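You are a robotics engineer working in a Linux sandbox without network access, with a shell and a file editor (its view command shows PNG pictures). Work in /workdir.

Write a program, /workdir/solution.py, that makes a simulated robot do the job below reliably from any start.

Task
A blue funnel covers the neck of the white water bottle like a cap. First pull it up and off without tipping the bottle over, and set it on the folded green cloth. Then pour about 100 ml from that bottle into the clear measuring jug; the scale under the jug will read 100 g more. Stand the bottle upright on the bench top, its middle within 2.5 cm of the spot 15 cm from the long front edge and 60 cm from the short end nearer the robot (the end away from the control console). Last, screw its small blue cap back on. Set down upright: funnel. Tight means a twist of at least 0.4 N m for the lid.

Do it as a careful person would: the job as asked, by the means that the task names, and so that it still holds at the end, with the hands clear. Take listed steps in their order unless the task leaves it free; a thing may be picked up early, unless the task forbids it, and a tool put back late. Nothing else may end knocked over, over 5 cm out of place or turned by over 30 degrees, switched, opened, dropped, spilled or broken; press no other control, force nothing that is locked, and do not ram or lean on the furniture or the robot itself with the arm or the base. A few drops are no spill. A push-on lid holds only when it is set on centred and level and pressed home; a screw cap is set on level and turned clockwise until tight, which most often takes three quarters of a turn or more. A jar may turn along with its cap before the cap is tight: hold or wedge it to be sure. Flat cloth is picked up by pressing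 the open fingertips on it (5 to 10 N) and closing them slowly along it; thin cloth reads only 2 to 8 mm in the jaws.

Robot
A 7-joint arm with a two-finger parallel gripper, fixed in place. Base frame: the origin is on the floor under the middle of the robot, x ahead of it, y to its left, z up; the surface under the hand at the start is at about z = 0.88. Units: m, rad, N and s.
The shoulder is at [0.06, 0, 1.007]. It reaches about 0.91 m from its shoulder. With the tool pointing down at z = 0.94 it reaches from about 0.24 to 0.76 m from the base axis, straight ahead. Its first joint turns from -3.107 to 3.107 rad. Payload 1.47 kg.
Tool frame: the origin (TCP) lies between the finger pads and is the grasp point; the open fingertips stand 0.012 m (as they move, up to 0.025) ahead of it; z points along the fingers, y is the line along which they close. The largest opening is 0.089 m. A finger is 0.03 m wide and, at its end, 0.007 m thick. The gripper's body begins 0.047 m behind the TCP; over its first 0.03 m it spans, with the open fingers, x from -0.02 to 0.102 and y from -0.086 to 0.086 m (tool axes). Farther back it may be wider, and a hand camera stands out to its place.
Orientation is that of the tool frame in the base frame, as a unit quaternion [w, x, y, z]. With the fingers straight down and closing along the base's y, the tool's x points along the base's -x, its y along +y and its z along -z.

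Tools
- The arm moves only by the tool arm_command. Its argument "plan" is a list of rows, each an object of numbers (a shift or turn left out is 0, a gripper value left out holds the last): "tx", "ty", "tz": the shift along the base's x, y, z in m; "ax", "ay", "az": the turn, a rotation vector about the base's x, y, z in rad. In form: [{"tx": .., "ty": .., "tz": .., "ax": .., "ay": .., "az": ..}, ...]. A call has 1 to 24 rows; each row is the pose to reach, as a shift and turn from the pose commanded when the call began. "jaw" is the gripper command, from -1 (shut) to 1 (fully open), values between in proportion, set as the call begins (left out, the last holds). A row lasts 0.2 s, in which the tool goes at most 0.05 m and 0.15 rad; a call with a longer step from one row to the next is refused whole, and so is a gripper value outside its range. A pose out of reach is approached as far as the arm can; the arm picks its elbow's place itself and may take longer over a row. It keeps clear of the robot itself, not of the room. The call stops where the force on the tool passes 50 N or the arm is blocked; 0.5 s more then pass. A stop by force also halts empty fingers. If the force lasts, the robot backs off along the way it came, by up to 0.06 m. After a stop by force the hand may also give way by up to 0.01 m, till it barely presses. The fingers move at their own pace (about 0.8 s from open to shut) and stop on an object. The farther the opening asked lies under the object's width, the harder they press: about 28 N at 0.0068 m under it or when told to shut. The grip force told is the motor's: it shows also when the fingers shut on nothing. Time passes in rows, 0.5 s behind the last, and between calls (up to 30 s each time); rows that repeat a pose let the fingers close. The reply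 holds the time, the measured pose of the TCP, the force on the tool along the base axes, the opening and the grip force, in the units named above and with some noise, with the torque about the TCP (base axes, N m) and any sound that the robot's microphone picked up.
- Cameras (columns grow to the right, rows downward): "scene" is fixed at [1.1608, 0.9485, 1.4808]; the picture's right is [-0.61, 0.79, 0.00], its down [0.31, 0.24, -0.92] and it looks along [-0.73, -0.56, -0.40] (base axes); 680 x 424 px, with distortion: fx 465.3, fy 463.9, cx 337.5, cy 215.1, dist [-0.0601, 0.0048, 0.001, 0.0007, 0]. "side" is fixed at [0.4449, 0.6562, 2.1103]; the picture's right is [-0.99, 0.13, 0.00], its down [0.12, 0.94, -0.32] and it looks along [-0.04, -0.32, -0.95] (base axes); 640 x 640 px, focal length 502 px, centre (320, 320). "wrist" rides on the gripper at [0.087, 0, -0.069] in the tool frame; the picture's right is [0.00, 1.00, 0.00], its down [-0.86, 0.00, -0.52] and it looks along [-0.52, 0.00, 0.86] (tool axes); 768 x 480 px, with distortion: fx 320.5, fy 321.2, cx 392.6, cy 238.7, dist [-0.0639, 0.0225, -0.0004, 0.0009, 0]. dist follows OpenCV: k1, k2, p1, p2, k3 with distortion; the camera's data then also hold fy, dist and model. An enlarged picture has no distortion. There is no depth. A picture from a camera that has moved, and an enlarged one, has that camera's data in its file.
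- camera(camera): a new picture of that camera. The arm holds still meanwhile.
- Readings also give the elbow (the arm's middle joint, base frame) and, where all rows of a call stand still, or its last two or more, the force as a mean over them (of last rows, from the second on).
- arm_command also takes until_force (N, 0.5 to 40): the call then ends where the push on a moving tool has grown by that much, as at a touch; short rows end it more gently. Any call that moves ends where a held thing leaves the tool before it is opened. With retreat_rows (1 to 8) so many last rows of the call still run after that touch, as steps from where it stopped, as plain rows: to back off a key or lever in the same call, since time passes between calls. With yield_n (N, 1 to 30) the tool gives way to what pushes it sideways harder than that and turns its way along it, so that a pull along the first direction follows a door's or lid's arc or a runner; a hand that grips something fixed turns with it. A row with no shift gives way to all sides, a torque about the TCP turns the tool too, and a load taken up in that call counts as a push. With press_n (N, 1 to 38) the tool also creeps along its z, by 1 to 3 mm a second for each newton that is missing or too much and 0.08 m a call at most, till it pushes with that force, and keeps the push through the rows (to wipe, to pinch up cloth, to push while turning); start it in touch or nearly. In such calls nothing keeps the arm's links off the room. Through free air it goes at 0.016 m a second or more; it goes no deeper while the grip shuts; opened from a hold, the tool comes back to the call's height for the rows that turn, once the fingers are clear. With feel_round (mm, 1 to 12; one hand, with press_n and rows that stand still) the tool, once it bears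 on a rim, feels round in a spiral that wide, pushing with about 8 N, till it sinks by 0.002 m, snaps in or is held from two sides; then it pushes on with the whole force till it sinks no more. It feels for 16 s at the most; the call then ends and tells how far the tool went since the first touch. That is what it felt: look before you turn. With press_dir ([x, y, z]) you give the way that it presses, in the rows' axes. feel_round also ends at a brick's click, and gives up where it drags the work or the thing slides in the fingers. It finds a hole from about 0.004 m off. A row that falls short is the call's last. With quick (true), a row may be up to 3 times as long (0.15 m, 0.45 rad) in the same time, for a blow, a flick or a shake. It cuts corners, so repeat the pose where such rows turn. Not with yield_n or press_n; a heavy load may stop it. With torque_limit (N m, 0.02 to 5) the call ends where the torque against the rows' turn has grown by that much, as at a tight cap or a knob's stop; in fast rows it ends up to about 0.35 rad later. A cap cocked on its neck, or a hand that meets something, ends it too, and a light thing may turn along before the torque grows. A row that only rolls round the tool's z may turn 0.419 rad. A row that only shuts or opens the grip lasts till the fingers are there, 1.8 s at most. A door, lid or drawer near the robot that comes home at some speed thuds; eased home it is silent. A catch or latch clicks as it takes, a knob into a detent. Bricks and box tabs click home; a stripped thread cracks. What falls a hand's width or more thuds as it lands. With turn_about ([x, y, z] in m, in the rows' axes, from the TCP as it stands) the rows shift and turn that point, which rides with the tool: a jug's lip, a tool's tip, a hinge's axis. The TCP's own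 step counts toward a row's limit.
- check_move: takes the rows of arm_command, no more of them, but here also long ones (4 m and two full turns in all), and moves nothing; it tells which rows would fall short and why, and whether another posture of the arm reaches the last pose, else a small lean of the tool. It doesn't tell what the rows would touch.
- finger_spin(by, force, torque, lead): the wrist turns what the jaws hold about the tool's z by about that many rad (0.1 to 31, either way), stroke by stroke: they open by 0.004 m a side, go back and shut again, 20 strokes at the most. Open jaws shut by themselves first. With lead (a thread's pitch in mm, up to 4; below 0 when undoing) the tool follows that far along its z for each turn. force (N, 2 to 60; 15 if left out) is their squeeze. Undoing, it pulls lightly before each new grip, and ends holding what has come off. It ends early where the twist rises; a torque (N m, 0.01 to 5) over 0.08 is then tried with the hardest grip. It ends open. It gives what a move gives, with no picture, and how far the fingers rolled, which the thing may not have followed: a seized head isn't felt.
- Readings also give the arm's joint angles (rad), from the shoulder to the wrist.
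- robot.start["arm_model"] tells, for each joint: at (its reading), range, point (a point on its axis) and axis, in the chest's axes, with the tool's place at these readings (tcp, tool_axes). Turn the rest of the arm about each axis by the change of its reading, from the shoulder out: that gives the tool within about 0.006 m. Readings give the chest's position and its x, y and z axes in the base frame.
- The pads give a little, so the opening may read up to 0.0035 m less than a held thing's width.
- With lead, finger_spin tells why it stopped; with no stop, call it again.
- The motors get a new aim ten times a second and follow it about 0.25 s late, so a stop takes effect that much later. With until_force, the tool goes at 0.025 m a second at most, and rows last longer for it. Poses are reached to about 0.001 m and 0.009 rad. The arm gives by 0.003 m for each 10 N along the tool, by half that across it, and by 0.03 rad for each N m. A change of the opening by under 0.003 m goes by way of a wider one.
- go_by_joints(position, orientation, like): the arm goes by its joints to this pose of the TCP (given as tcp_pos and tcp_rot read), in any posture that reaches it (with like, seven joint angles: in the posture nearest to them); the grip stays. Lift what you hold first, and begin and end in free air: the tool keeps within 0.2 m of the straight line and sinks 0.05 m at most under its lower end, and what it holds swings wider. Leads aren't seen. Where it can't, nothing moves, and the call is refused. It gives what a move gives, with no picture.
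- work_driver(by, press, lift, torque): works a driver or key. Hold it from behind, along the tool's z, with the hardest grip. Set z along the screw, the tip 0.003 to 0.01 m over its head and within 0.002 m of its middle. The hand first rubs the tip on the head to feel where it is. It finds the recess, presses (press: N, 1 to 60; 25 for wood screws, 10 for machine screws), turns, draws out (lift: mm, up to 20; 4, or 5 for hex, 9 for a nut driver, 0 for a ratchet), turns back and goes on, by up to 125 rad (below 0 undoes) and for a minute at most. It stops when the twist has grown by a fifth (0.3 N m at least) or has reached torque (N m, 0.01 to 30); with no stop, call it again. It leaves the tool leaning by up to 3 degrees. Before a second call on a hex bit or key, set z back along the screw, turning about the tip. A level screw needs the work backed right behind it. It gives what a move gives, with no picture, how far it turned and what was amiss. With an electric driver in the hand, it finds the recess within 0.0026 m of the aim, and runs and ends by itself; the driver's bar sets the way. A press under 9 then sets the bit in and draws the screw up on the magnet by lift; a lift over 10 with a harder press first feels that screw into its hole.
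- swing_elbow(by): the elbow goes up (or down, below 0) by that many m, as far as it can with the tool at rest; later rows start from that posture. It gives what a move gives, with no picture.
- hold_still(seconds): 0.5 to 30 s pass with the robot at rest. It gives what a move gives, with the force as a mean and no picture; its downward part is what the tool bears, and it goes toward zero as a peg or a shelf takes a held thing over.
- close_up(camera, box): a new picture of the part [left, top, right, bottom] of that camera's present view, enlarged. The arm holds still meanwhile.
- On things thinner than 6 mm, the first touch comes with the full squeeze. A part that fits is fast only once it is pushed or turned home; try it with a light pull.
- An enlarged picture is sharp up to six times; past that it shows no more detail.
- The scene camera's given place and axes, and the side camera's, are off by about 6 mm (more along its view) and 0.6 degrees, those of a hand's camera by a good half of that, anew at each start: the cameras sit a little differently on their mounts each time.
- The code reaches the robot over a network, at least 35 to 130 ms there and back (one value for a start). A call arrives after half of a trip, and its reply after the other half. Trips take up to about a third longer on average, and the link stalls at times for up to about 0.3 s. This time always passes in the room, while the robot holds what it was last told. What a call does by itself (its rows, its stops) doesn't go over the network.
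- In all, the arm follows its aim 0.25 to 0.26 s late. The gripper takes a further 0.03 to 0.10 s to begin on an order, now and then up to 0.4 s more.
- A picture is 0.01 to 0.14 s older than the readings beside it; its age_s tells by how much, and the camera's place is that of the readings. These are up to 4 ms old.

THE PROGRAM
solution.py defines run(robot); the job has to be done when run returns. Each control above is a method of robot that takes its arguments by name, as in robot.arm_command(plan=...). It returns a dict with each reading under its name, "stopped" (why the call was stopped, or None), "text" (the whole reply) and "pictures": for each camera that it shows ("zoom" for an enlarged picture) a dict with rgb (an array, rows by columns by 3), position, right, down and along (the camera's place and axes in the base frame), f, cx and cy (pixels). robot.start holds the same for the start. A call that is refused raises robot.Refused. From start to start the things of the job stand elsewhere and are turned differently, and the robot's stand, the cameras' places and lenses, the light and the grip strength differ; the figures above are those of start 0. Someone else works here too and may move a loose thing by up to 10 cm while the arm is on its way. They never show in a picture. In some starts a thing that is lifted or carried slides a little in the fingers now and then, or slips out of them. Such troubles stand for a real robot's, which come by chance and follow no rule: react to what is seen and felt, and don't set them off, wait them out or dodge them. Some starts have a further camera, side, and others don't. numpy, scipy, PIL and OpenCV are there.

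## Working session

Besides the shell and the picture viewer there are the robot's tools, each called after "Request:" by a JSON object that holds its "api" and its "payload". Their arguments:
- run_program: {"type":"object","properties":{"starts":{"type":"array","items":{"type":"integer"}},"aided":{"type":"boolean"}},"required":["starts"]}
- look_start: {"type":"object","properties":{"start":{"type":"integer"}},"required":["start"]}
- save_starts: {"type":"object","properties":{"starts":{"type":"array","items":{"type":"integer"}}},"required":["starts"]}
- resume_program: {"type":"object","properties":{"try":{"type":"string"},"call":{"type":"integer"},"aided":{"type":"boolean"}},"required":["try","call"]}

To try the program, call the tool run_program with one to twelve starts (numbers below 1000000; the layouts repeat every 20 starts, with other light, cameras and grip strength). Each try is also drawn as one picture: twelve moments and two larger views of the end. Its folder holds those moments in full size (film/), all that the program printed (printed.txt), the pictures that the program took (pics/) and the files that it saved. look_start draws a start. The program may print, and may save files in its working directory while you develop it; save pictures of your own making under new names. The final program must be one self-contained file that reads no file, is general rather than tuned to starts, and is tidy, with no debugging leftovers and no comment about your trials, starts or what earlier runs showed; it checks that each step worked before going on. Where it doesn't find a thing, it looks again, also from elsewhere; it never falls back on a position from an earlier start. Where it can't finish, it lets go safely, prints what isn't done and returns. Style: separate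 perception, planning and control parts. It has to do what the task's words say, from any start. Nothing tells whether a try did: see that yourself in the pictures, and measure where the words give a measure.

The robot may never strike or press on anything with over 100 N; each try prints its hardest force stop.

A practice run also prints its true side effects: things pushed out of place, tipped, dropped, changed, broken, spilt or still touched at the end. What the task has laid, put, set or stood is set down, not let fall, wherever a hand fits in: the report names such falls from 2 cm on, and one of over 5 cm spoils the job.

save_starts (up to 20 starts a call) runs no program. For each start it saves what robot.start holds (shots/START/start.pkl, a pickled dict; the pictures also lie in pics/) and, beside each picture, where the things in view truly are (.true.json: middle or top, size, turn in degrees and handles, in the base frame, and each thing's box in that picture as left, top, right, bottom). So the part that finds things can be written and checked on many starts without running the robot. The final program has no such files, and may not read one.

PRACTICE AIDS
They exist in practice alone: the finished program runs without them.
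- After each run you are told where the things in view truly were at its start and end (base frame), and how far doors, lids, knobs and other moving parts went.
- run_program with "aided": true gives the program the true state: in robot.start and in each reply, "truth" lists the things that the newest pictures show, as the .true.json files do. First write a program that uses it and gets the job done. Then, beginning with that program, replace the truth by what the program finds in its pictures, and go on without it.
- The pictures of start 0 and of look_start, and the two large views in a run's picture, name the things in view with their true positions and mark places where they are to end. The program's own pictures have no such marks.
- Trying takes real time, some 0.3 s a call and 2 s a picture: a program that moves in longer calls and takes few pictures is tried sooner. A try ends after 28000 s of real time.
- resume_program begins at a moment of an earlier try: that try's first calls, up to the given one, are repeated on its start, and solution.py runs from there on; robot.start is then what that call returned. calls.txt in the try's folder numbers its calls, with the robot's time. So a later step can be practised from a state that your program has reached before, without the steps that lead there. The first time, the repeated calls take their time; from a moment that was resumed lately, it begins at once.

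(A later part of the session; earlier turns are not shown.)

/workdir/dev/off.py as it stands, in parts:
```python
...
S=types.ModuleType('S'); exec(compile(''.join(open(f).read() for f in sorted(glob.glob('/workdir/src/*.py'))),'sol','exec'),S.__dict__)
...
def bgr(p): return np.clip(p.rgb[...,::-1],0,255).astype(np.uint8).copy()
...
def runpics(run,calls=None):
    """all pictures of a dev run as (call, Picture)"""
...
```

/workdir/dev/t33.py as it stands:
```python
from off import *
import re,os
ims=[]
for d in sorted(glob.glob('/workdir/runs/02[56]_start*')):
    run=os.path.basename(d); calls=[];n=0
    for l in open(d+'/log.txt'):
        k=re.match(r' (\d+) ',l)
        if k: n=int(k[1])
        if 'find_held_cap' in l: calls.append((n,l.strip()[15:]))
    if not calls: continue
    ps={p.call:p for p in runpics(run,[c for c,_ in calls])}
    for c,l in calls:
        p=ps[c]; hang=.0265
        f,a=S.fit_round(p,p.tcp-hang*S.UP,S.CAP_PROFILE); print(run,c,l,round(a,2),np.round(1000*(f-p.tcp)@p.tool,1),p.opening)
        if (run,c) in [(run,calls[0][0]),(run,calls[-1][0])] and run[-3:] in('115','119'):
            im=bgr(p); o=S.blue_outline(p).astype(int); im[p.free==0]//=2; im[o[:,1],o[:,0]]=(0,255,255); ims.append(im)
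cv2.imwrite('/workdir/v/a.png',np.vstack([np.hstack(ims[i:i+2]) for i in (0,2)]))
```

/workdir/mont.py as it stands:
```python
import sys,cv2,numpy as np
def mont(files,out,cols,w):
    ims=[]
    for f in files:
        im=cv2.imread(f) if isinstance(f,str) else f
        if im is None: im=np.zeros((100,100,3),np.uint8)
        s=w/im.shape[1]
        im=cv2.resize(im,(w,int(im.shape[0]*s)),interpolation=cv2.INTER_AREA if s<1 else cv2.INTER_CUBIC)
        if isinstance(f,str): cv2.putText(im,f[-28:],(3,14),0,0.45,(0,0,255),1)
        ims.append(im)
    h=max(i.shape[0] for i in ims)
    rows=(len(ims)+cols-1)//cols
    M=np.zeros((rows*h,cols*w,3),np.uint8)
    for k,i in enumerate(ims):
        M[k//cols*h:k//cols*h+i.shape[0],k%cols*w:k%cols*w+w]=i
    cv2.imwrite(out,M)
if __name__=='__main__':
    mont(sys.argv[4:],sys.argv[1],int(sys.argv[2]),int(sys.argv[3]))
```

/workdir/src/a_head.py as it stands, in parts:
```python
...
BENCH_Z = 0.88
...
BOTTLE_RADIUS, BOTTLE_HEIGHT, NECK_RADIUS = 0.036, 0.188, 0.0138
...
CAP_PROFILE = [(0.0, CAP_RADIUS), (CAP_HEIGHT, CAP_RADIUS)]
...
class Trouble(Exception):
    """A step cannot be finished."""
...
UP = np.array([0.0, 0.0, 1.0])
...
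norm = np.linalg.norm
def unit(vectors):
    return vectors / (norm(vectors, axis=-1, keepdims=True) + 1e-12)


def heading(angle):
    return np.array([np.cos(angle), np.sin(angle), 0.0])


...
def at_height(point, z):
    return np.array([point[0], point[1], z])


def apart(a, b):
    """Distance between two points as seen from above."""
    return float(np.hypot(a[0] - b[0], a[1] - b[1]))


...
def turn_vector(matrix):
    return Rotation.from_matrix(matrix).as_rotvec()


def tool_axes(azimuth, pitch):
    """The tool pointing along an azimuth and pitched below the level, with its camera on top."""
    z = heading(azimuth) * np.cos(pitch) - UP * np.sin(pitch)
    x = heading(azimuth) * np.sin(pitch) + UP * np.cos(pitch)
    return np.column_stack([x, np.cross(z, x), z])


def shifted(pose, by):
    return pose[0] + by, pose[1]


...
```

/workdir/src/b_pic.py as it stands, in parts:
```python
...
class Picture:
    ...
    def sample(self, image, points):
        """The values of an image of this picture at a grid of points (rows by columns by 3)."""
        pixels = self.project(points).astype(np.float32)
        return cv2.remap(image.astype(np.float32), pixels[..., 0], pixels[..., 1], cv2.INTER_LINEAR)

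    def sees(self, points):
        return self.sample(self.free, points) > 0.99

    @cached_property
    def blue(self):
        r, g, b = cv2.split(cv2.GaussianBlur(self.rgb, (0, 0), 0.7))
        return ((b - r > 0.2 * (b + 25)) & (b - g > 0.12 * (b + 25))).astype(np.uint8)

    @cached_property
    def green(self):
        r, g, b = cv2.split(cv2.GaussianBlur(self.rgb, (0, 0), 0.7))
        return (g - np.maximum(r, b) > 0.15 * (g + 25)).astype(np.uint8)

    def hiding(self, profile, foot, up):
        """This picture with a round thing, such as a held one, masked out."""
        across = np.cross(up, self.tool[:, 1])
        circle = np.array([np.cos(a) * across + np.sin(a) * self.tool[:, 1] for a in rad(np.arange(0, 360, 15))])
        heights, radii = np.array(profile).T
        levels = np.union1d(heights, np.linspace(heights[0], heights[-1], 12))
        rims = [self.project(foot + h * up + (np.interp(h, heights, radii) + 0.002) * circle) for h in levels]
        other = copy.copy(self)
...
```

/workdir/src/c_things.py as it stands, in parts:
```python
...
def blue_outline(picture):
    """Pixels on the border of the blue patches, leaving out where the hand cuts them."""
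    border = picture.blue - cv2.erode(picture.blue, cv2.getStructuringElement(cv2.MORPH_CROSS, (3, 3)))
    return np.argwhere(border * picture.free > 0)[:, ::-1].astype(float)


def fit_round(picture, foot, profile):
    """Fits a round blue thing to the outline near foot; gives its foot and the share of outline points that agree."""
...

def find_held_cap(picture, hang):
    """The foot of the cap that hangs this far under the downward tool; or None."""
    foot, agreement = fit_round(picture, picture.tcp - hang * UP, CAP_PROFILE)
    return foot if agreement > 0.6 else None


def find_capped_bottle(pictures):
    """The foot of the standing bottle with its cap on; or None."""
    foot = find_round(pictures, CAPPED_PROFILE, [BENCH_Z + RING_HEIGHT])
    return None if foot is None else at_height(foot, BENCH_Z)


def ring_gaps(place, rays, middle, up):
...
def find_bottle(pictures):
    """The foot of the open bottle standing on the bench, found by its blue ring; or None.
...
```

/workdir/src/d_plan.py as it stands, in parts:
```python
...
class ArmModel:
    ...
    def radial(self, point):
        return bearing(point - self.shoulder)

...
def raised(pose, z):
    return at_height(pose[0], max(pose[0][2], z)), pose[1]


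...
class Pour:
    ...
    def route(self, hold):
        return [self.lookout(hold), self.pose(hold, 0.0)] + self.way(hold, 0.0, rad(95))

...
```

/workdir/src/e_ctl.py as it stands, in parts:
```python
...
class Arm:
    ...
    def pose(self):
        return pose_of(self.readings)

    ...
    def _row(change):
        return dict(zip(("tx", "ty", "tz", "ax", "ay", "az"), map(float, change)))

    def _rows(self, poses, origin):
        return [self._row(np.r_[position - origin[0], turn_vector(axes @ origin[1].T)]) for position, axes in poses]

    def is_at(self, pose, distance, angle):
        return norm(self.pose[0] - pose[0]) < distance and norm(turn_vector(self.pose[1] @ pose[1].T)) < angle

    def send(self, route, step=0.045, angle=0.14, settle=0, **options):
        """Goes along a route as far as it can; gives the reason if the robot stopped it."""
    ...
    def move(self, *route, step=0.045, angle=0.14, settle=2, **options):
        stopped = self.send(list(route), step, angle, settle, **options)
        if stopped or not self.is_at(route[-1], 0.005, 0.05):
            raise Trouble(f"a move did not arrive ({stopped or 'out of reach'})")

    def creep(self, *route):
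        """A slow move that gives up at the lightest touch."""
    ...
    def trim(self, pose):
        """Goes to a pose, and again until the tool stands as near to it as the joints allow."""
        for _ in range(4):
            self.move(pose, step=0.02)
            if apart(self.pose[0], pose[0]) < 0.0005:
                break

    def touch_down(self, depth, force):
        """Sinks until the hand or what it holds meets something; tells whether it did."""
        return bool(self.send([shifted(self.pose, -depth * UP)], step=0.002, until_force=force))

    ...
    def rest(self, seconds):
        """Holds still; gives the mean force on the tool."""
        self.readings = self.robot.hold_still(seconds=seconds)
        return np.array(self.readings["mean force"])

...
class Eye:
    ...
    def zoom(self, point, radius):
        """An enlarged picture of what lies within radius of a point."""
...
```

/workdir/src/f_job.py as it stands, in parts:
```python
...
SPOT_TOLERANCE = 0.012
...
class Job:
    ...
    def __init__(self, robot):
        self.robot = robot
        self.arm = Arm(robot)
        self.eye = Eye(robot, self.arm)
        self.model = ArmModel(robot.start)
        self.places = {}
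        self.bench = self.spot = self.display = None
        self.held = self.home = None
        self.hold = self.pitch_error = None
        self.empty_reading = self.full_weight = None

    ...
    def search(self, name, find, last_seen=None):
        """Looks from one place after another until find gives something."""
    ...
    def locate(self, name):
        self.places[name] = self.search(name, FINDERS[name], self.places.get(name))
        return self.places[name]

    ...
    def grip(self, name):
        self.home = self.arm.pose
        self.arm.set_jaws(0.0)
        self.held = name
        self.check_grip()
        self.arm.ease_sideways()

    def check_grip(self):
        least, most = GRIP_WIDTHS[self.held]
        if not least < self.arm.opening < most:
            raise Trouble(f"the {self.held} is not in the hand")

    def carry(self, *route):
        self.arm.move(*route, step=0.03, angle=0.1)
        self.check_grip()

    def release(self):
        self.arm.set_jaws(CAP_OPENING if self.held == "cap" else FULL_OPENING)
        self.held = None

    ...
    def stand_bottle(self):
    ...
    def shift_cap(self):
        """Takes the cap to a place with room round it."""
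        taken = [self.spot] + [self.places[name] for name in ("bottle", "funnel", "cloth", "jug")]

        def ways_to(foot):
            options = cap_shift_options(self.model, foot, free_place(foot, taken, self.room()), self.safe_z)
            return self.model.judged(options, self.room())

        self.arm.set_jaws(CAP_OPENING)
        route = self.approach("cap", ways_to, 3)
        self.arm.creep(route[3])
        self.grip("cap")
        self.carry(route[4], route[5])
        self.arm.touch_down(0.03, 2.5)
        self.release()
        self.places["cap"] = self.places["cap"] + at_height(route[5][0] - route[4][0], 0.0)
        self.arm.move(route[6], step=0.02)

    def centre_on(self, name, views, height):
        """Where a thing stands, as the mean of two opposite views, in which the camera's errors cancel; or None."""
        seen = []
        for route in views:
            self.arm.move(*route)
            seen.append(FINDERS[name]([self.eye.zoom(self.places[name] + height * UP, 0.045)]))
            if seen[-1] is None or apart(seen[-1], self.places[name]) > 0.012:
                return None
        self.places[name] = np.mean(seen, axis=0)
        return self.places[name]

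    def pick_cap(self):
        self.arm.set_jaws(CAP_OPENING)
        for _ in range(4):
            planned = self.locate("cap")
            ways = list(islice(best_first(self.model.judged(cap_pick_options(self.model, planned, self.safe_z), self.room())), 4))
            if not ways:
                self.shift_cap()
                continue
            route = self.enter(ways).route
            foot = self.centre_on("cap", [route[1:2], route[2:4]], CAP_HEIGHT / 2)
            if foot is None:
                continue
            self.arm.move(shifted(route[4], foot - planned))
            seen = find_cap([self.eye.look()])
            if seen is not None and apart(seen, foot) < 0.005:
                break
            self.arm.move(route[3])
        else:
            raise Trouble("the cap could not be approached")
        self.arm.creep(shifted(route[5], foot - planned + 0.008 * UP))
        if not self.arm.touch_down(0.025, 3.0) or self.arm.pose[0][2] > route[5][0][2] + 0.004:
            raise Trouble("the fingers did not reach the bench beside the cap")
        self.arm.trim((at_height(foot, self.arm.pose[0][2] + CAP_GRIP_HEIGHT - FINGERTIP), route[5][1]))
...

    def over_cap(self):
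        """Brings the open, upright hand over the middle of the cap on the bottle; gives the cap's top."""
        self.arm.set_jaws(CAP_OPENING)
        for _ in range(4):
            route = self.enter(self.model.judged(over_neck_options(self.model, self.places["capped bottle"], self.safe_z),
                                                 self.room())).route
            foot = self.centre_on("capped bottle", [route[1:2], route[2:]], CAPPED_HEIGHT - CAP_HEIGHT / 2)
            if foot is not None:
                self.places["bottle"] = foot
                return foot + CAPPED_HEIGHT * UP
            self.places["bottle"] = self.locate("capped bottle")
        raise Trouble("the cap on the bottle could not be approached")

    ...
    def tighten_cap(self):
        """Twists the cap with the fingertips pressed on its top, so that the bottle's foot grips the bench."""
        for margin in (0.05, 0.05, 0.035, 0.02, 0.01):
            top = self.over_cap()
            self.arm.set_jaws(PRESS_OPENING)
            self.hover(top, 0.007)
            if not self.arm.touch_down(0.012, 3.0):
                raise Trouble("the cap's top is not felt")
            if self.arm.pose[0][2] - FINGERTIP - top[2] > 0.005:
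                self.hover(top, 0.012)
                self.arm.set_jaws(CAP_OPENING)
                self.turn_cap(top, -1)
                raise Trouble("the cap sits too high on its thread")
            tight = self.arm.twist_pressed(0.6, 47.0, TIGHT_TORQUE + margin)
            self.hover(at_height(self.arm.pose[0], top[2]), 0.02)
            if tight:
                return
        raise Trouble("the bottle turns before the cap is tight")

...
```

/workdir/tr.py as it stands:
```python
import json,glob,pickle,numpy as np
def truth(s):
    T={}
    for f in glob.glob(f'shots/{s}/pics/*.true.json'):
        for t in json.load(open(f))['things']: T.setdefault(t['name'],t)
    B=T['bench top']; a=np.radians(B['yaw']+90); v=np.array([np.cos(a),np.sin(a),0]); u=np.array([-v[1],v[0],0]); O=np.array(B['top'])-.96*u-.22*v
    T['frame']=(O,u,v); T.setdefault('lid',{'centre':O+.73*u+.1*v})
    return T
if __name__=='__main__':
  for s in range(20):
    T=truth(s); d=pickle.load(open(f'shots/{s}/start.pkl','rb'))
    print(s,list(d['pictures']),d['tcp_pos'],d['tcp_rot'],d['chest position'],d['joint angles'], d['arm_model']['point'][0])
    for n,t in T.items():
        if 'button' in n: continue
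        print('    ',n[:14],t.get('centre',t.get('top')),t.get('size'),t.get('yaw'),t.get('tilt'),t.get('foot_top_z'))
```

View /workdir/v/a.png

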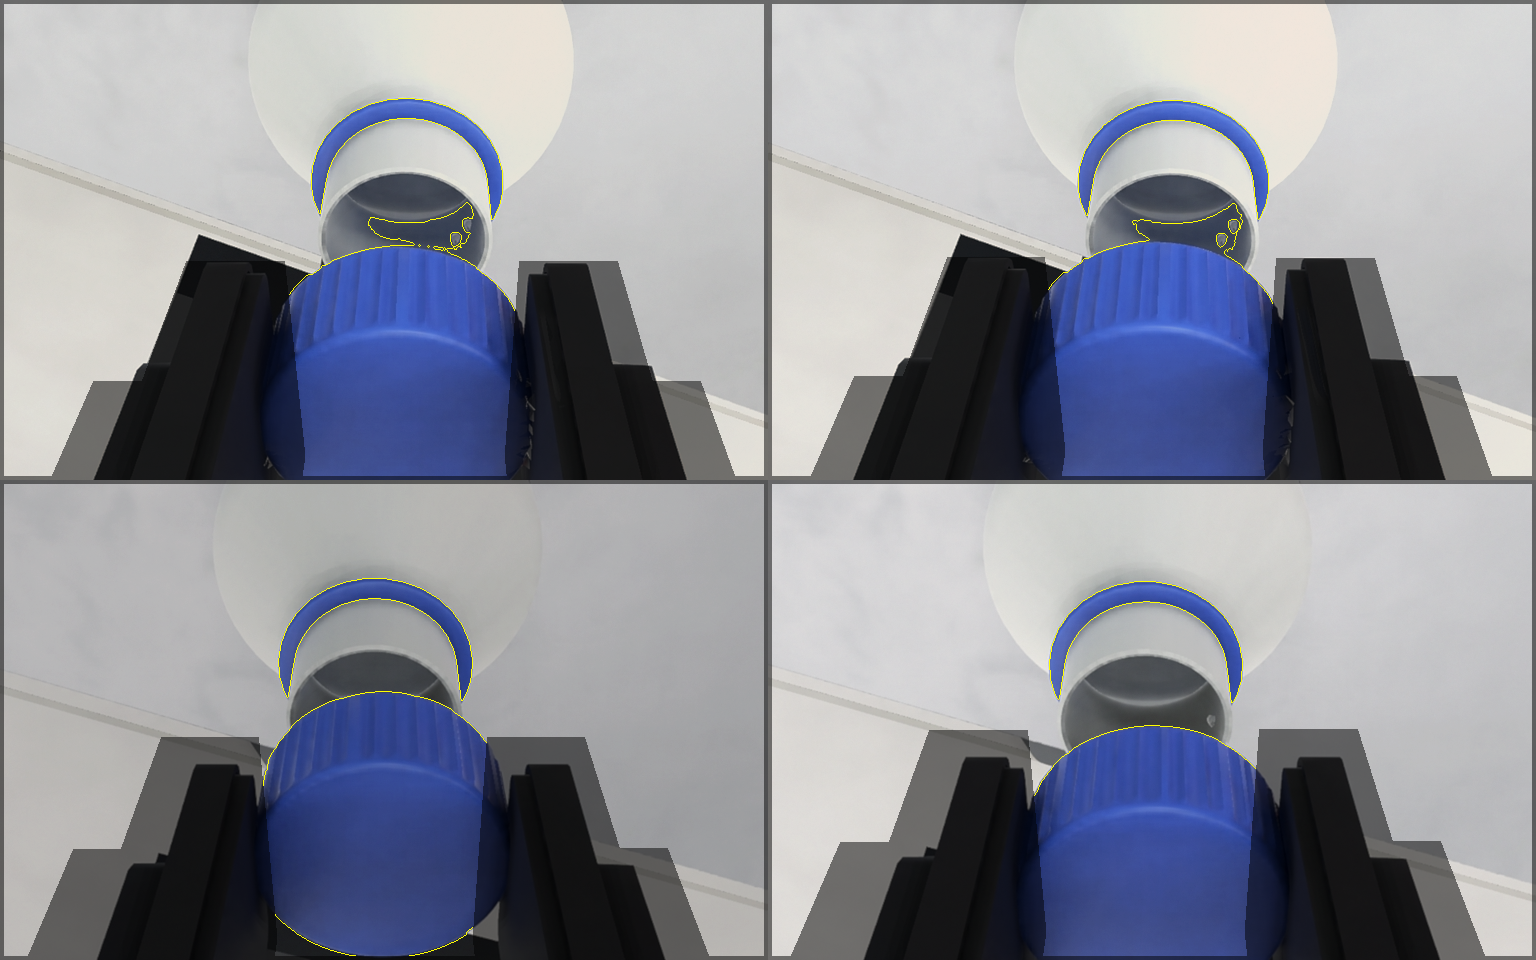

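```bash
cd /workdir && sh() { awk -v a=$2 -v b=$3 '{ if ($1 ~ /^[0-9]+$/) n=$1; if (n>=a && n<=b) print }' runs/$1/log.txt | sed -E 's/ T \[[^]]*\]//; s/ +/ /g; s/stopped in row/row/' | cut -c1-${4:-150}; }; sh 026_start112 150 172; echo -----; sh 026_start118 141 160
```

```text
 150 go_by 0 228.4 [0.5967, -0.0788, 1.1813] F [-0.2, -0.4, -0.3] lean [ 0.1 -0.1] w 0.0529 q [-0.5 0.4 0.5 0.9 -0.2 1.9 1.7] 
 151 hold_ 0 {'seconds': 0.5} 229.5 [0.5968, -0.0787, 1.1812] F [-0.27, 0.0, -0.05] lean [ 0.1 -0.1] w 0.0529 q [-0.5 0.4 0.5 0.9 -0.2 1.9 1.7] 
 152 check every row is in reach
 way 1.98 [-0.5 0.4 0.5 0.9 -0.2 1.9 1.7] 
 153 arm_c 4 231.1 [0.5964, -0.0802, 1.1034] F [0.48, 0.02, -0.73] lean [ 0.1 -0.1] w 0.0529 q [-0.6 0.3 0.5 1.3 -0.1 1.6 1.7] 
 154 close_up
 > find_cap [ 0.6004 -0.0753 0.88 ]
 155 arm_c 24 237.0 [0.5974, -0.0774, 1.1028] F [0.5, -0.6, 0.2] lean [ 0.3 -0.2] w 0.0529 q [-0.9 0.4 0.9 1.3 -0.3 1.6 -1.4] 
 156 arm_c 2 238.1 [0.5975, -0.0773, 1.1028] F [0.01, -0.05, -0.13] lean [ 0.3 -0.2] w 0.0529 q [-0.9 0.4 0.9 1.3 -0.3 1.6 -1.4] 
 157 close_up
 > find_cap [ 0.6003 -0.0829 0.88 ]
 158 arm_c 6 240.3 [0.6001, -0.0807, 0.9642] F [0.41, -0.13, -0.51] lean [-0.2 -0.2] w 0.0529 q [-0.9 0.4 0.9 1.7 -0.3 1.2 -1.3] 
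 159 camera
 > find_cap [ 0.6002 -0.0836 0.88 ]
 160 arm_c 12 {'until_force': 2.5} 243.8 [0.6018, -0.0787, 0.917] F [-0.24, -0.07, 0.12] lean [-0.1 0.3] w 0.0529 q [-0.9 0.4 0.9 1.8 -0.4 1.1 -1.3] 
 161 arm_c 13 {'until_force': 3.0} 246.3 row 9: the force on the tool changed [0.601, -0.0779, 0.9026] F [0.1, 0.0, 0.7] lean [-0.1 0.3] w 0.0529 q [-
 162 arm_c 3 247.6 [0.5996, -0.0797, 0.9071] F [-0.08, -0.1, 0.17] lean [ 0.4 -0.1] w 0.0529 q [-0.9 0.4 0.9 1.8 -0.4 1.1 -1.3] 
 163 arm_c 3 248.8 [0.6009, -0.0795, 0.9064] F [-0.45, -0.51, 0.38] lean [-0.2 -0.1] w 0.0529 q [-0.9 0.5 0.9 1.8 -0.4 1.1 -1.3] 
 164 arm_c 3 250.1 [0.5997, -0.0787, 0.9064] F [-0.14, -0.01, 0.19] lean [-0.1 0.1] w 0.0529 q [-0.9 0.4 0.9 1.8 -0.4 1.1 -1.3] 
 165 arm_c 3 251.3 [0.601, -0.0787, 0.9063] F [-0.09, -0.36, 0.07] lean [-0.1 0.1] w 0.0529 q [-0.9 0.5 0.9 1.8 -0.4 1.1 -1.3] 
 166 arm_c 3 {'jaw': -1.0} 252.9 [0.6009, -0.0787, 0.9063] F [-0.09, -0.04, -0.06] lean [-0.1 0.1] w 0.0335 q [-0.9 0.5 0.9 1.8 -0.4 1.1 -1.3] 
 167 hold_ 0 {'seconds': 0.5} 254.1 [0.601, -0.0787, 0.9063] F [0.04, -0.2, -0.04] lean [-0.1 0.1] w 0.0335 q [-0.9 0.5 0.9 1.8 -0.4 1.1 -1.3] 
 168 arm_c 10 256.7 [0.6035, -0.081, 1.1155] F [0.05, -0.01, 0.1] lean [-0.1 0.1] w 0.0335 q [-0.8 0.4 0.9 1.2 -0.3 1.6 -1.4] 
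 TRUTH lid [0.604, -0.08, 1.097] yaw -135.0 tilt 0
!! set_cap_on a move did not arrive (out of reach)
== let_go
 169 arm_c 8 258.9 [0.5998, -0.0782, 0.959] F [0.07, -0.2, -0.29] lean [-0.1 0.1] w 0.0335 q [-0.9 0.4 0.9 1.7 -0.3 1.2 -1.4] 
 TRUTH lid [0.6, -0.077, 0.94] yaw -135.0 tilt 0
 170 arm_c 24 {'until_force': 3.0} 264.4 [0.5983, -0.0766, 0.9124] F [-0.2, 0.4, 0.0] lean [-0.2 0.1] w 0.0335 q [-0.9 0.4 0.9 1.8 -0.4 1.1 -1.3] 
 TRUTH lid [0.598, -0.076, 0.894] yaw -135.0 tilt 0
 171 arm_c 10 {'until_force': 3.0} 266.1 row 5: the force on the tool changed [0.5989, -0.0765, 0.9063] F [-0.8, 0.0, 0.3] lean [-0.1 0.1] w 0.0335 q 
 TRUTH lid [0.599, -0.075, 0.888] yaw -135.0 tilt 0
 172 arm_c 3 {'jaw': 0.1910112359550562} 267.5 [0.5989, -0.0765, 0.9063] F [0.05, 0.07, 0.16] lean [-0.1 0.1] w 0.0524 q [-0.9 0.4 0.9 1.8 -0.4 1.1 -1
-----
 141 hold_ 0 {'seconds': 0.5} 215.8 [0.482, 0.3179, 1.1825] F [0.08, 0.1, 0.18] lean [-0. 0.3] w 0.0528 q [ 0.6 0.3 0. 1. -0. 1.8 1.6] 
 142 check would fall short: row 3, 4, 5 (row 3: joint 7 at its end (1 is at the shoulder); short by 0.002 m and 0.942 rad; another posture of the arm
 143 go_by 0 217.5 [0.4825, 0.3181, 1.182] F [-0.3, 0.3, 0.8] lean [-0.1 0.1] w 0.0528 q [ 1. 0.3 -0.6 1. 0.2 1.8 1.5] 
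 144 hold_ 0 {'seconds': 0.5} 218.6 [0.4825, 0.3181, 1.1821] F [0.0, -0.23, -0.08] lean [-0.1 0.1] w 0.0528 q [ 1. 0.3 -0.5 1. 0.2 1.8 1.5] 
 145 check would fall short: row 3, 4, 5 (row 3: joint 7 at its end (1 is at the shoulder); short by 0.0 m and 0.942 rad; another posture of the arm r
 146 go_by 0 221.6 [0.4821, 0.3176, 1.1812] F [1.1, 1.0, 0.3] lean [ 0. -0.] w 0.0528 q [ 0.2 0.3 0.6 1. -0.2 1.8 1.7] 
 147 hold_ 0 {'seconds': 0.5} 222.7 [0.4819, 0.3176, 1.1814] F [0.23, -0.29, 0.19] lean [0.1 0.2] w 0.0528 q [ 0.2 0.3 0.6 1. -0.2 1.8 1.7] 
 148 check would fall short: row 3, 4, 5 (row 3: joint 7 at its end (1 is at the shoulder); short by 0.0 m and 0.96 rad; another posture of the arm re
 149 go_by 0 224.4 [0.4817, 0.3176, 1.1814] F [-1.0, -0.6, 0.6] lean [ 0. -0.] w 0.0528 q [ 0.6 0.3 0. 1. -0. 1.8 2.1] 
 150 hold_ 0 {'seconds': 0.5} 225.5 [0.4817, 0.3178, 1.1815] F [-0.19, 0.21, 0.24] lean [ 0. -0.] w 0.0528 q [ 0.6 0.3 0. 1. -0. 1.8 2.1] 
 151 check would fall short: row 3, 4, 5 (row 3: joint 7 at its end (1 is at the shoulder); short by 0.001 m and 1.466 rad; another posture of the arm
!! enter no way found for the arm
!! pick_cap no way found for the arm
!! set_cap_on no way found for the arm
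== let_go
 152 arm_c 3 {'jaw': 1.0} 227.3 [0.4817, 0.3178, 1.1815] F [0.1, -0.04, -0.03] lean [ 0. -0.] w 0.0889 q [ 0.6 0.3 0. 1. -0. 1.8 2.1] 
 153 arm_c 3 {'jaw': 1.0} 228.5 [0.4817, 0.3178, 1.1815] F [-0.27, -0.17, 0.08] lean [ 0. -0.] w 0.0889 q [ 0.6 0.3 0. 1. -0. 1.8 2.1] 
== set_cap_on
== search bottle
== enter
 154 go_by 0 231.8 [0.368, 0.1251, 1.1816] F [-0.6, -0.2, 0.4] lean w 0.0889 q [ 0.4 -0.9 0. 2.3 0. 1.2 -0. ] 
 155 hold_ 0 {'seconds': 0.5} 232.9 [0.3681, 0.1253, 1.1817] F [-0.29, -0.25, -0.02] lean w 0.0889 q [ 0.4 -0.9 0. 2.3 0. 1.2 -0. ] 
 way 2.54 [ 0.4 -0.9 0. 2.3 0. 1.2 -0. ] 
 156 camera
 > find_bottle [0.5294 0.1917 0.88 ]
== pick_cap
 157 arm_c 3 {'jaw': 0.1910112359550562} 234.9 [0.3681, 0.1253, 1.1817] F [-0.01, 0.03, 0.18] lean w 0.0528 q [ 0.4 -0.9 0. 2.3 0. 1.2 -0. ] 
== search cap
== enter
 158 go_by 0 236.1 [0.3422, 0.2132, 1.1819] F [0.0, -0.1, 0.0] lean w 0.0528 q [ 0.6 -0.8 0. 2.3 0. 1.1 -0. ] 
 159 hold_ 0 {'seconds': 0.5} 237.2 [0.3422, 0.2131, 1.1816] F [-0.14, 0.04, -0.05] lean w 0.0528 q [ 0.6 -0.8 0. 2.3 0. 1.1 -0. ] 
 way 2.47 [ 0.6 -0.8 0. 2.3 0. 1.1 -0. ] 
 160 camera
 > find_cap [0.4817 0.3181 0.88 ]
== enter
```

```bash
cd /workdir && cat > sh.sh <<'E'
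#!/bin/sh
awk -v a=$2 -v b=$3 '{ if ($1 ~ /^[0-9]+$/) n=$1; if (n>=a && n<=b) print }' /workdir/runs/$1/log.txt | sed -E 's/ +/ /g; s/stopped in row/row/' | cut -c1-${4:-150}
E
chmod +x sh.sh; grep -E "torque_limit|TRUTH (lid|rinse)" runs/026_start108/log.txt | tail -22 | sed -E 's/ +/ /g' | cut -c1-170; grep -E "held_ring" runs/026_start116/log.txt; grep -B3 -A3 "held_ring" runs/026_start116/log.txt | grep TRUTH
```

```text
 TRUTH rinse water bottle [0.424, -0.054, 1.089] yaw 12.0 tilt 80
 TRUTH rinse water bottle [0.425, -0.053, 1.093] yaw 15.0 tilt 82
 TRUTH rinse water bottle [0.423, -0.054, 1.094] yaw 16.0 tilt 83
 TRUTH rinse water bottle [0.425, -0.053, 1.094] yaw 17.0 tilt 84
 TRUTH rinse water bottle [0.424, -0.053, 1.086] yaw 11.0 tilt 78
 TRUTH rinse water bottle [0.512, 0.048, 1.149] yaw -26.0 tilt 0
 TRUTH rinse water bottle [0.482, 0.191, 1.024] yaw -19.0 tilt 0
 TRUTH rinse water bottle [0.481, 0.192, 0.994] yaw -19.0 tilt 0
 TRUTH rinse water bottle [0.481, 0.191, 0.974] yaw -19.0 tilt 0
 TRUTH lid [0.431, 0.321, 1.1] yaw -90.0 tilt 0
 TRUTH lid [0.484, 0.191, 1.1] yaw 159.0 tilt 0
 TRUTH lid [0.481, 0.191, 1.079] yaw 159.0 tilt 0
 TRUTH lid [0.482, 0.19, 1.067] yaw 159.0 tilt 0
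 187 arm_c 21 {'press_n': 20.0, 'torque_limit': 0.14} 274.7 [0.4833, 0.1903, 1.0823] F [-3.7, -2.0, 20.0] T [-0.05, 0.29, 0.1] lean [ 0.8 -0.1] w 0.0337 q [ 0.2 -0.1 0.2 
 TRUTH rinse water bottle [0.482, 0.189, 0.974] yaw -71.0 tilt 0
 TRUTH lid [0.483, 0.189, 1.064] yaw -138.0 tilt 0
 197 arm_c 21 {'press_n': 20.0, 'torque_limit': 0.14} 290.6 stopped in row 3: the torque grew by the amount [0.4842, 0.191, 1.0857] F [-0.9, -0.7, -0.3] T [-0.09, 0.06, -
 TRUTH rinse water bottle [0.485, 0.191, 0.974] yaw -102.0 tilt 0
 TRUTH lid [0.485, 0.191, 1.064] yaw -172.0 tilt 0
 224 arm_c 16 {'torque_limit': 0.45} 336.7 [0.4858, 0.1862, 1.0925] F [-0.5, -0.6, 45.5] T [0.05, 0.03, 0.42] lean [-0.1 0.1] w 0.0194 q [ 0.3 -0. 0.1 1.7 0. 1.5 -2. ] 
 252 arm_c 16 {'torque_limit': 0.45} 384.7 [0.4863, 0.1861, 1.0924] F [1.9, 0.1, 45.3] T [-0.01, -0.01, 0.41] lean [-0.2 0.1] w 0.0195 q [ 0.3 -0. 0.1 1.7 0. 1.5 -2. ] 
 276 arm_c 16 {'torque_limit': 0.43500000000000005} 421.9 stopped in row 3: the torque grew by the amount [0.4889, 0.1907, 1.0967] F [-0.1, -0.4, 2.7] T [-0.03, -0.01, 0.
   > find_held_ring (array([ 0.081 ,  0.0027, -0.0052]), np.float64(0.03754536750909419))
   > find_held_ring (array([ 0.081 ,  0.0028, -0.005 ]), np.float64(0.03897287432685217))
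   > find_held_ring (array([ 0.0808,  0.0026, -0.0048]), np.float64(0.03294301317955785))
   > find_held_ring (array([ 0.0806,  0.0028, -0.0044]), np.float64(0.03547197605552153))
   > find_held_ring (array([ 0.0735,  0.0021, -0.0135]), np.float64(0.19039828469778058))
   > find_held_ring (array([ 0.0665,  0.0028, -0.0143]), np.float64(0.16942439421526856))
     TRUTH rinse water bottle [0.488, 0.169, 0.974] yaw 162.0 tilt 0
     TRUTH rinse water bottle [0.488, 0.167, 1.003] yaw 162.0 tilt 0
     TRUTH rinse water bottle [0.49, 0.167, 1.152] yaw 162.0 tilt 0
     TRUTH rinse water bottle [0.51, 0.098, 1.15] yaw 159.0 tilt 0
     TRUTH rinse water bottle [0.425, -0.002, 1.077] yaw 170.0 tilt 54
     TRUTH rinse water bottle [0.48, 0.241, 1.019] yaw 170.0 tilt 0
     TRUTH rinse water bottle [0.483, 0.24, 0.996] yaw 170.0 tilt 1
```

```bash
cd /workdir && python3 - <<'E'
import re,glob,numpy as np
for d in sorted(glob.glob('runs/02[56]_start*')):
    out=[];step='';tcp=None
    for l in open(d+'/log.txt'):
        if l.startswith('== ') and l.split()[1] not in('search','enter','choose'): step=l.split()[1]
        k=re.match(r' (\d+) .*?(\[[-\d., ]+\]) F .* w ([\d.]+)',l)
        if k: n,tcp,w=int(k[1]),np.array(eval(k[2])),float(k[3])
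        k=re.match(r' +TRUTH (funnel|lid) (\[.*?\]) yaw (\S+) tilt (\S+)',l)
        if k and tcp is not None and ((k[1]=='funnel' and w<.026 and step=='move_funnel') or (k[1]=='lid' and .03<w<.036 and step=='pick_cap')):
            s=f"{k[1][0]}{round(1000*(tcp[2]-eval(k[2])[2]))}/{k[4]}"
            if not out or out[-1]!=s: out.append(s)
    print(d[5:],' '.join(out))
E
```

```text
025_start101 f48/0 l18/1 l18/0 l18/1 l17/0
025_start102 f48/1 f49/1 f48/1 f49/1 l18/0
025_start104 f48/1 f49/1 l18/1 l19/1 l18/1 l19/1 l18/1 l19/1 l18/1
025_start105 f46/0 f47/1 f47/0 f47/1 l18/0 l19/0 l20/1 l19/0 l18/0
025_start106 f48/0 f49/0 f48/0 l19/0 l19/1 l18/0 l19/0 l18/0 l19/1 l18/0
025_start107 f51/1 f50/1 f58/0 f57/0 l20/0 l19/0 l20/1 l19/1
025_start108 f49/2 f48/1 f49/1 f48/0
025_start109 f48/3 f48/2 f48/0 f49/1 f50/0 l16/0 l15/0 l15/1 l15/0 l15/1 l15/0 l12/0 l13/0 l12/0 l13/0 l12/0 l13/0 l12/0 l13/0 l12/0
026_start108 f50/2 f49/2 f50/2 f49/2 f50/1 l19/0 l18/0
026_start110 f48/0 f48/1 f48/0 l18/0 l18/1 l18/0 l18/1 l18/0 l18/1 l19/0 l18/0
026_start111 f49/1 l18/0 l18/1 l18/0
026_start112 f48/2 f49/2 f48/2 l18/0 l18/1 l18/0
026_start113 f48/1 f48/0 l18/0
026_start114 f48/2 f47/2 f48/1 f47/1 l18/0 l19/0 l18/0
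026_start115 f49/0 f48/0 f49/0 f48/0 l19/0 l18/0 l19/0 l18/0 l19/0 l20/0 l18/0 l17/1
026_start116 f47/0 f46/0 f46/1 f46/0 f47/0 l18/0 l17/0
026_start117 f51/0 f50/0 f51/0 f50/0 l18/1 l18/0 l19/0 l19/1 l18/0
026_start118 f48/2 f47/2 f48/1 l18/0 l19/0 l18/0
026_start119 f49/0 f48/0 f49/0 f48/0 l28/0 l27/0 l18/0
026_start120 f45/2 f46/2 f45/2 f46/1 l19/0 l19/1 l18/1 l19/1 l18/0 l19/0 l18/1 l19/0 l19/1 l19/0 l18/0 l19/0 l18/0 l19/0 l18/0 l19/0 l18/0 l18/1 l19/1 l19/0 l19/1 l18/0
```

```bash
cd /workdir && python3 - <<'E'
import re,glob,numpy as np
np.set_printoptions(precision=1,suppress=True)
R=[]
for d in sorted(glob.glob('runs/02[56]_start*')):
    tcp=None;aim=None;last=None;np_=0
    for l in open(d+'/log.txt'):
        k=re.match(r' (\d+) .*?(\[[-\d., ]+\]) F .* w ([\d.]+)',l)
        if k: n,tcp,w=int(k[1]),np.array(eval(k[2])),float(k[3])
        k=re.search(r'find_bottle \[(.*?)\]',l)
        if k: foot=np.array(k[1].split(),float)
        k=re.search(r'find_held_cap \[(.*?)\]',l)
        if k: cap=np.array(k[1].split(),float); aim=foot+tcp-cap; e=cap-tcp
        if aim is not None and "'until_force': 3.0" in l and tcp[2]>1.05: last=tcp; np_+=1
        if l.startswith('== screw_cap'):
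            a=np.arctan2(foot[1],foot[0]-.06); M=np.array([[np.cos(a),np.sin(a),0],[-np.sin(a),np.cos(a),0]])
            print(d[5:],np_,'e',1000*M@e,'final-aim',1000*M@(last-aim)); R.append(np.r_[M@e,M@(last-aim)]*1000); break
R=np.array(R); print(np.polyfit(R[:,0],R[:,2],1)*100,np.polyfit(R[:,1],R[:,3],1)*100,R.std(0))
E
./sh.sh 025_start109 187 226 | grep -E "until|TRUTH" | cut -c1-140
```

```text
025_start101 1 e [-4.7  0.4] final-aim [-0.  -0.2]
025_start102 1 e [-3.3  1.1] final-aim [ 0.4 -0. ]
025_start104 2 e [-1.3  0.2] final-aim [-1.  -0.1]
025_start105 3 e [-0.9 -1.8] final-aim [-0.9 -0.5]
025_start106 2 e [-3.3  0.1] final-aim [-0.3  0.1]
025_start107 1 e [-1.6  1.1] final-aim [-0.8  0. ]
025_start109 8 e [ 0.7 -3. ] final-aim [-1.1 -1.8]
026_start108 1 e [ 0.9 -2.4] final-aim [-0.4 -1.5]
026_start110 4 e [-7.3  1.1] final-aim [-0.6  0.2]
026_start111 1 e [-1.8  0.1] final-aim [-0.1  0.9]
026_start112 1 e [-3.8 -2.3] final-aim [0.1 0.6]
026_start113 1 e [-0.6 -2.2] final-aim [-0.5 -0.8]
026_start114 2 e [ 1.4 -2.8] final-aim [-0.1  0.4]
026_start116 1 e [-3.7 -1.6] final-aim [-0.5 -0.9]
026_start117 1 e [-1.3  0.4] final-aim [-0.3 -1. ]
026_start118 2 e [ 1.8 -3.4] final-aim [-0.  0.]
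026_start119 1 e [-1.4 -1.3] final-aim [-0.  -0.4]
026_start120 9 e [ 6.2 -3. ] final-aim [ 0.9 -0.1]
[  4.9 -21.3] [ 12.4 -16. ] [2.9 1.6 0.5 0.7]
 TRUTH lid [0.422, 0.187, 1.085] yaw -154.0 tilt 0
 TRUTH lid [0.421, 0.19, 1.083] yaw -153.0 tilt 0
 191 arm_c 11 {'until_force': 3.0} 295.6 row 6: the force on the tool changed [0.419, 0.1883, 1.0911] F [-0.5, 0.7, 0.3] T [0.0, 0.02, 0.0] 
 TRUTH lid [0.421, 0.189, 1.076] yaw -154.0 tilt 0
 TRUTH lid [0.421, 0.191, 1.079] yaw -154.0 tilt 0
 TRUTH lid [0.421, 0.188, 1.079] yaw -154.0 tilt 0
 TRUTH lid [0.421, 0.19, 1.079] yaw -153.0 tilt 1
 197 arm_c 11 {'until_force': 3.0} 302.4 row 3: the force on the tool changed [0.4191, 0.1878, 1.091] F [-1.8, 0.9, 0.2] T [-0.01, 0.01, 0.0
 TRUTH lid [0.421, 0.189, 1.076] yaw -154.0 tilt 0
 TRUTH lid [0.421, 0.189, 1.079] yaw -154.0 tilt 0
 201 arm_c 11 {'until_force': 3.0} 306.9 row 4: the force on the tool changed [0.4192, 0.188, 1.0912] F [-0.3, 0.3, -0.4] T [-0.02, -0.01, -
 TRUTH lid [0.421, 0.189, 1.076] yaw -153.0 tilt 1
 TRUTH lid [0.42, 0.188, 1.079] yaw -153.0 tilt 0
 TRUTH lid [0.42, 0.188, 1.104] yaw -153.0 tilt 0
 TRUTH lid [0.42, 0.186, 1.104] yaw -153.0 tilt 0
 TRUTH lid [0.42, 0.19, 1.082] yaw -153.0 tilt 0
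 208 arm_c 11 {'until_force': 3.0} 314.4 row 6: the force on the tool changed [0.419, 0.1882, 1.0885] F [-0.3, 0.0, 0.4] T [0.02, 0.0, 0.01]
 TRUTH lid [0.421, 0.189, 1.076] yaw -153.0 tilt 0
 TRUTH lid [0.421, 0.188, 1.079] yaw -153.0 tilt 0
 TRUTH lid [0.419, 0.19, 1.079] yaw -154.0 tilt 0
 212 arm_c 11 {'until_force': 3.0} 318.9 row 4: the force on the tool changed [0.4183, 0.188, 1.0885] F [-0.5, 0.6, 1.1] T [-0.01, 0.03, -0.
 TRUTH lid [0.42, 0.189, 1.076] yaw -153.0 tilt 0
 TRUTH lid [0.419, 0.189, 1.078] yaw -153.0 tilt 0
 TRUTH lid [0.421, 0.189, 1.08] yaw -154.0 tilt 0
 215 arm_c 11 {'until_force': 3.0} 322.5 row 5: the force on the tool changed [0.4199, 0.1889, 1.0884] F [0.4, 0.5, 0.9] T [0.0, -0.02, -0.0
 TRUTH lid [0.422, 0.19, 1.076] yaw -154.0 tilt 0
 TRUTH lid [0.422, 0.19, 1.079] yaw -154.0 tilt 0
 TRUTH lid [0.421, 0.19, 1.101] yaw -154.0 tilt 0
 TRUTH lid [0.421, 0.185, 1.101] yaw -153.0 tilt 0
 TRUTH lid [0.417, 0.188, 1.08] yaw -154.0 tilt 0
 223 arm_c 11 {'until_force': 3.0} 330.8 row 4: the force on the tool changed [0.4173, 0.1881, 1.0883] F [-1.3, -0.3, -0.1] T [0.01, 0.0, 0.
 TRUTH lid [0.419, 0.189, 1.076] yaw -153.0 tilt 0
 TRUTH lid [0.418, 0.189, 1.078] yaw -153.0 tilt 0
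 TRUTH lid [0.417, 0.187, 1.079] yaw -154.0 tilt 0
 TRUTH lid [0.419, 0.188, 1.079] yaw -154.0 tilt 0
```

```bash
cd /workdir && cat > dev/ed.py <<'E'
class Ed:
    def __init__(s,p): s.p='/workdir/src/'+p; s.s=open(s.p).read()
    def rep(s,a,b):
        assert s.s.count(a)==1,(s.s.count(a),a)
        s.s=s.s.replace(a,b); open(s.p,'w').write(s.s)
    def span(s,a,b,new):
        i=s.s.index(a); j=s.s.index(b,i); s.s=s.s[:i]+new+s.s[j:]; open(s.p,'w').write(s.s)
E
cd dev && python3 - <<'E'
from ed import Ed
e=Ed('b_pic.py')
e.span("    @cached_property\n    def blue(","    @cached_property\n    def green",'''    @cached_property
    def blueness(self):
        r, g, b = cv2.split(cv2.GaussianBlur(self.rgb, (0, 0), 0.7))
        return np.minimum(b - r, (b - g) / 0.6) / (b + 25)

    @cached_property
    def blue(self):
        return (self.blueness > 0.2).astype(np.uint8)

''')
e=Ed('c_things.py')
e.span("def find_held_cap","def find_capped_bottle",'''def find_held_cap(picture, hang):
    """The foot of the cap that hangs this far under the downward tool; or None.

    Only deep blue counts, since the cap tints what lies close under it.
    """
    deep = copy.copy(picture)
    deep.blue = (picture.blueness > 0.7 * np.median(picture.blueness[picture.blue > 0])).astype(np.uint8)
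    foot, agreement = fit_round(deep, picture.tcp - hang * UP, CAP_PROFILE)
    return foot if agreement > 0.6 else None


''')
e=Ed('e_ctl.py')
e.rep('''        return [self._row(np.r_[position - origin[0], turn_vector(axes @ origin[1].T)]) for position, axes in poses]
''','''        """Rows for poses; a turn of more than half way round is written as such."""
        rows, rotation = [], np.zeros(3)
        for position, axes in poses:
            short = turn_vector(axes @ origin[1].T)
            rotation = min(short, short - 2 * np.pi * unit(short), key=lambda option: norm(option - rotation))
            rows.append(self._row(np.r_[position - origin[0], rotation]))
        return rows
''')
e.rep('''        stopped = self.send(list(route), step, angle, settle, **options)
        if stopped''','''        stopped = self.send(list(route), step, angle, settle, **options)
        if not stopped and self.is_at(route[-1], 0.015, 0.1) and not self.is_at(route[-1], 0.005, 0.05):
            self.rest(0.5)
            stopped = self.send(list(route[-1:]), step, angle, settle, **options)
        if stopped''')
e=Ed('f_job.py')
e.rep("self.hold = self.pitch_error = None","self.hold = self.pitch_error = self.cap_in_hand = None")
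e.span('''        self.grip("cap")

    def aim_cap''','''    def over_cap''','''        self.grip("cap")
        self.cap_in_hand = None
        self.check_held_cap()

    def check_held_cap(self):
        """Sees that the cap sits in the hand as when it was gripped; gives the picture and the cap's foot."""
        picture = self.eye.zoom(self.arm.pose[0] - 0.05 * UP, 0.045)
        cap = find_held_cap(picture, self.home[0][2] - BENCH_Z)
        if cap is None:
            raise Trouble("the cap is not seen in its place in the hand")
        if self.cap_in_hand is None:
            self.cap_in_hand = (cap - picture.tcp) @ picture.tool
        if norm((cap - picture.tcp) @ picture.tool - self.cap_in_hand) > 0.003:
            raise Trouble("the cap has slid in the fingers")
        return picture, cap

    def aim_cap(self, z, axes):
        """Where the tool must be at height z for the held cap to be right over the neck, as seen from higher up."""
        self.carry(raised(self.arm.pose, z + 0.025))
        self.carry((at_height(self.places["bottle"], z + 0.025), axes))
        picture, cap = self.check_held_cap()
        foot = find_bottle([picture])
        if foot is None:
            raise Trouble("the neck is not seen under the cap")
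        self.places["bottle"] = foot
        return at_height(foot + picture.tcp - cap, z)

    def set_cap_on(self):
        """Lowers the cap at one place after another round the neck's middle until it sinks over the rim."""
        if apart(self.locate("bottle"), self.spot) > SPOT_TOLERANCE + 0.003:
            self.stand_bottle()
        self.pick_cap()
        on_rim = self.home[0][2] + BOTTLE_HEIGHT
        axes = tool_axes(self.model.radial(self.places["bottle"]), np.pi / 2)
        for attempt in range(27):
            if attempt % 3 == 0:
                aim = self.aim_cap(on_rim + 0.003, axes)
            self.arm.trim((aim + 0.00045 * np.sqrt(attempt) * heading(2.4 * attempt), axes))
            if not self.arm.touch_down(0.02, 3.0):
                raise Trouble("the cap did not meet the neck")
            if self.arm.pose[0][2] < on_rim - 0.005:
                self.check_held_cap()
                self.release()
                self.places["capped bottle"] = self.places["bottle"]
                return self.arm.move(shifted(self.arm.pose, 0.04 * UP), step=0.015)
            self.arm.move(raised(self.arm.pose, aim[2]), settle=0)
            self.check_grip()
        raise Trouble("the cap does not go over the neck")

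''')
e.rep("self.carry(raised(self.arm.pose, z + 0.025))\n        self.carry((at_height(self.places[\"bottle\"], z + 0.025), axes))","self.carry(raised(self.arm.pose, z + 0.022))\n        self.carry((at_height(self.places[\"bottle\"], z + 0.022), axes))")
e.rep("(0.05, 0.05, 0.035, 0.02, 0.01)","(0.05, 0.035, 0.02, 0.01)")
E
sed -i 's/f,a=S.fit_round(p,p.tcp-hang\*S.UP,S.CAP_PROFILE);.*/f0,a0=S.fit_round(p,p.tcp-hang*S.UP,S.CAP_PROFILE); f=S.find_held_cap(p,hang); print(run,c,round(a0,2),round(float(np.median(p.blueness[p.blue>0])),2),f is not None and np.round(1000*(f-p.tcp)@p.tool,1),f is not None and np.round(1000*(f-f0),1))/' t33.py; python3 t33.py
```

```text
025_start101 251 1.0 0.51 [-4.3 -0.4 26.5] [0.6 0.4 0. ]
025_start102 162 1.0 0.51 [-3.1 -1.2 26.5] [0.7 0.5 0. ]
025_start104 255 1.0 0.51 [-1.4 -0.2 26.5] [-0.  0.  0.]
025_start105 162 1.0 0.53 [-0.7  1.8 26.5] [-0.2 -0.   0. ]
025_start106 257 1.0 0.47 [-2.9 -0.  26.5] [ 0.2 -0.   0. ]
025_start107 196 1.0 0.51 [-0.2 -1.1 26.5] [0.1 0.4 0. ]
025_start109 187 1.0 0.52 [-2.3  2.5 26.5] [-0.  -0.1  0. ]
025_start109 205 1.0 0.51 [-5.1  3.  26.5] [0.1 0.1 0. ]
025_start109 219 1.0 0.49 [-4.4  2.8 26.5] [-0.1 -0.1  0. ]
026_start108 162 0.94 0.54 [ 1.3  2.3 26.5] [-0.   0.2  0. ]
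026_start110 163 1.0 0.51 [-6.5 -1.5 26.5] [0.7 0.5 0. ]
026_start110 179 1.0 0.5 [-6.6 -1.2 26.5] [0.8 0.5 0. ]
026_start111 166 1.0 0.48 [-1.1 -0.  26.5] [0.3 0.3 0. ]
026_start112 206 1.0 0.54 [-3.8  2.4 26.5] [ 0.2 -0.1  0. ]
026_start113 160 0.99 0.53 [-0.5  2.5 26.5] [0.6 0.2 0. ]
026_start114 164 0.93 0.51 [ 1.6  3.1 26.5] [ 0.5 -0.1  0. ]
026_start115 166 0.69 0.51 [ 1.1 -0.8 26.5] [-1.  -0.1  0. ]
026_start115 178 0.08 0.51 [ 0.5 -1.  26.5] [-7.6 -1.8  0. ]
026_start115 221 0.39 0.51 [ 0.8 -0.8 26.5] [-5.2 -1.2  0. ]
026_start115 257 0.58 0.52 [ 3.5 -0.5 26.5] [-1.6 -0.   0. ]
026_start115 294 0.31 0.51 [ 2.  -0.6 26.5] [-7.  -1.7  0. ]
026_start115 330 0.76 0.52 [ 1.3 -0.7 26.5] [-2.9  1.3  0. ]
026_start116 169 1.0 0.52 [-3.3  1.7 26.5] [0.3 0.1 0. ]
026_start117 157 1.0 0.5 [-0.  -0.5 26.5] [0.9 0.7 0. ]
026_start118 179 0.9 0.54 [ 1.4  3.  26.5] [ 0.5 -0.1  0. ]
026_start119 173 0.21 0.49 False False
026_start119 206 1.0 0.51 [-1.   1.  26.5] [0.3 0.3 0. ]
026_start120 164 1.0 0.53 [ 6.1  2.8 26.5] [ 0.1 -0.1  0. ]
026_start120 185 1.0 0.53 [ 6.   3.2 26.5] [ 0.2 -0.   0. ]
026_start120 202 1.0 0.53 [ 6.3  3.1 26.5] [ 0.1 -0.1  0. ]
```

```bash
cd /workdir/dev && cat > t34.py <<'E'
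from off import *
import copy
ims=[]
for run,c in (('026_start117',157),('026_start110',163),('026_start115',221),('025_start102',162)):
    p=runpics(run,[c])[0]; im=bgr(p); r=[]
    for th,col in ((.2,(0,255,255)),(.26,(0,255,0)),(.3,None),(.36,(0,0,255))):
        d=copy.copy(p); d.blue=(p.blueness>th).astype(np.uint8); o=S.blue_outline(d).astype(int)
        if col: im[o[:,1],o[:,0]]=col
        f,a=S.fit_round(d,p.tcp-.0265*S.UP,S.CAP_PROFILE); r.append(np.round(1000*(f-p.tcp)@p.tool,1)[:2])
    print(run,r); ims.append(cv2.resize(im[180:480,200:600],None,fx=1.6,fy=1.6))
cv2.imwrite('/workdir/v/a.png',np.vstack([np.hstack(ims[i:i+2]) for i in (0,2)]))
E
python3 t34.py
```

```text
026_start117 [array([-1.2, -0.4]), array([-0.5, -0.5]), array([-0.4, -0.7]), array([-0.2, -0.7])]
026_start110 [array([-7.4, -1.3]), array([-7.4, -1.4]), array([-7. , -1.5]), array([-6.5, -1.5])]
026_start115 [array([6. , 0.2]), array([ 1.6, -0.5]), array([ 0.9, -0.6]), array([ 0.9, -0.7])]
025_start102 [array([-4. , -1.2]), array([-3.4, -1.3]), array([-3.2, -1.3]), array([-3.1, -1.2])]
```

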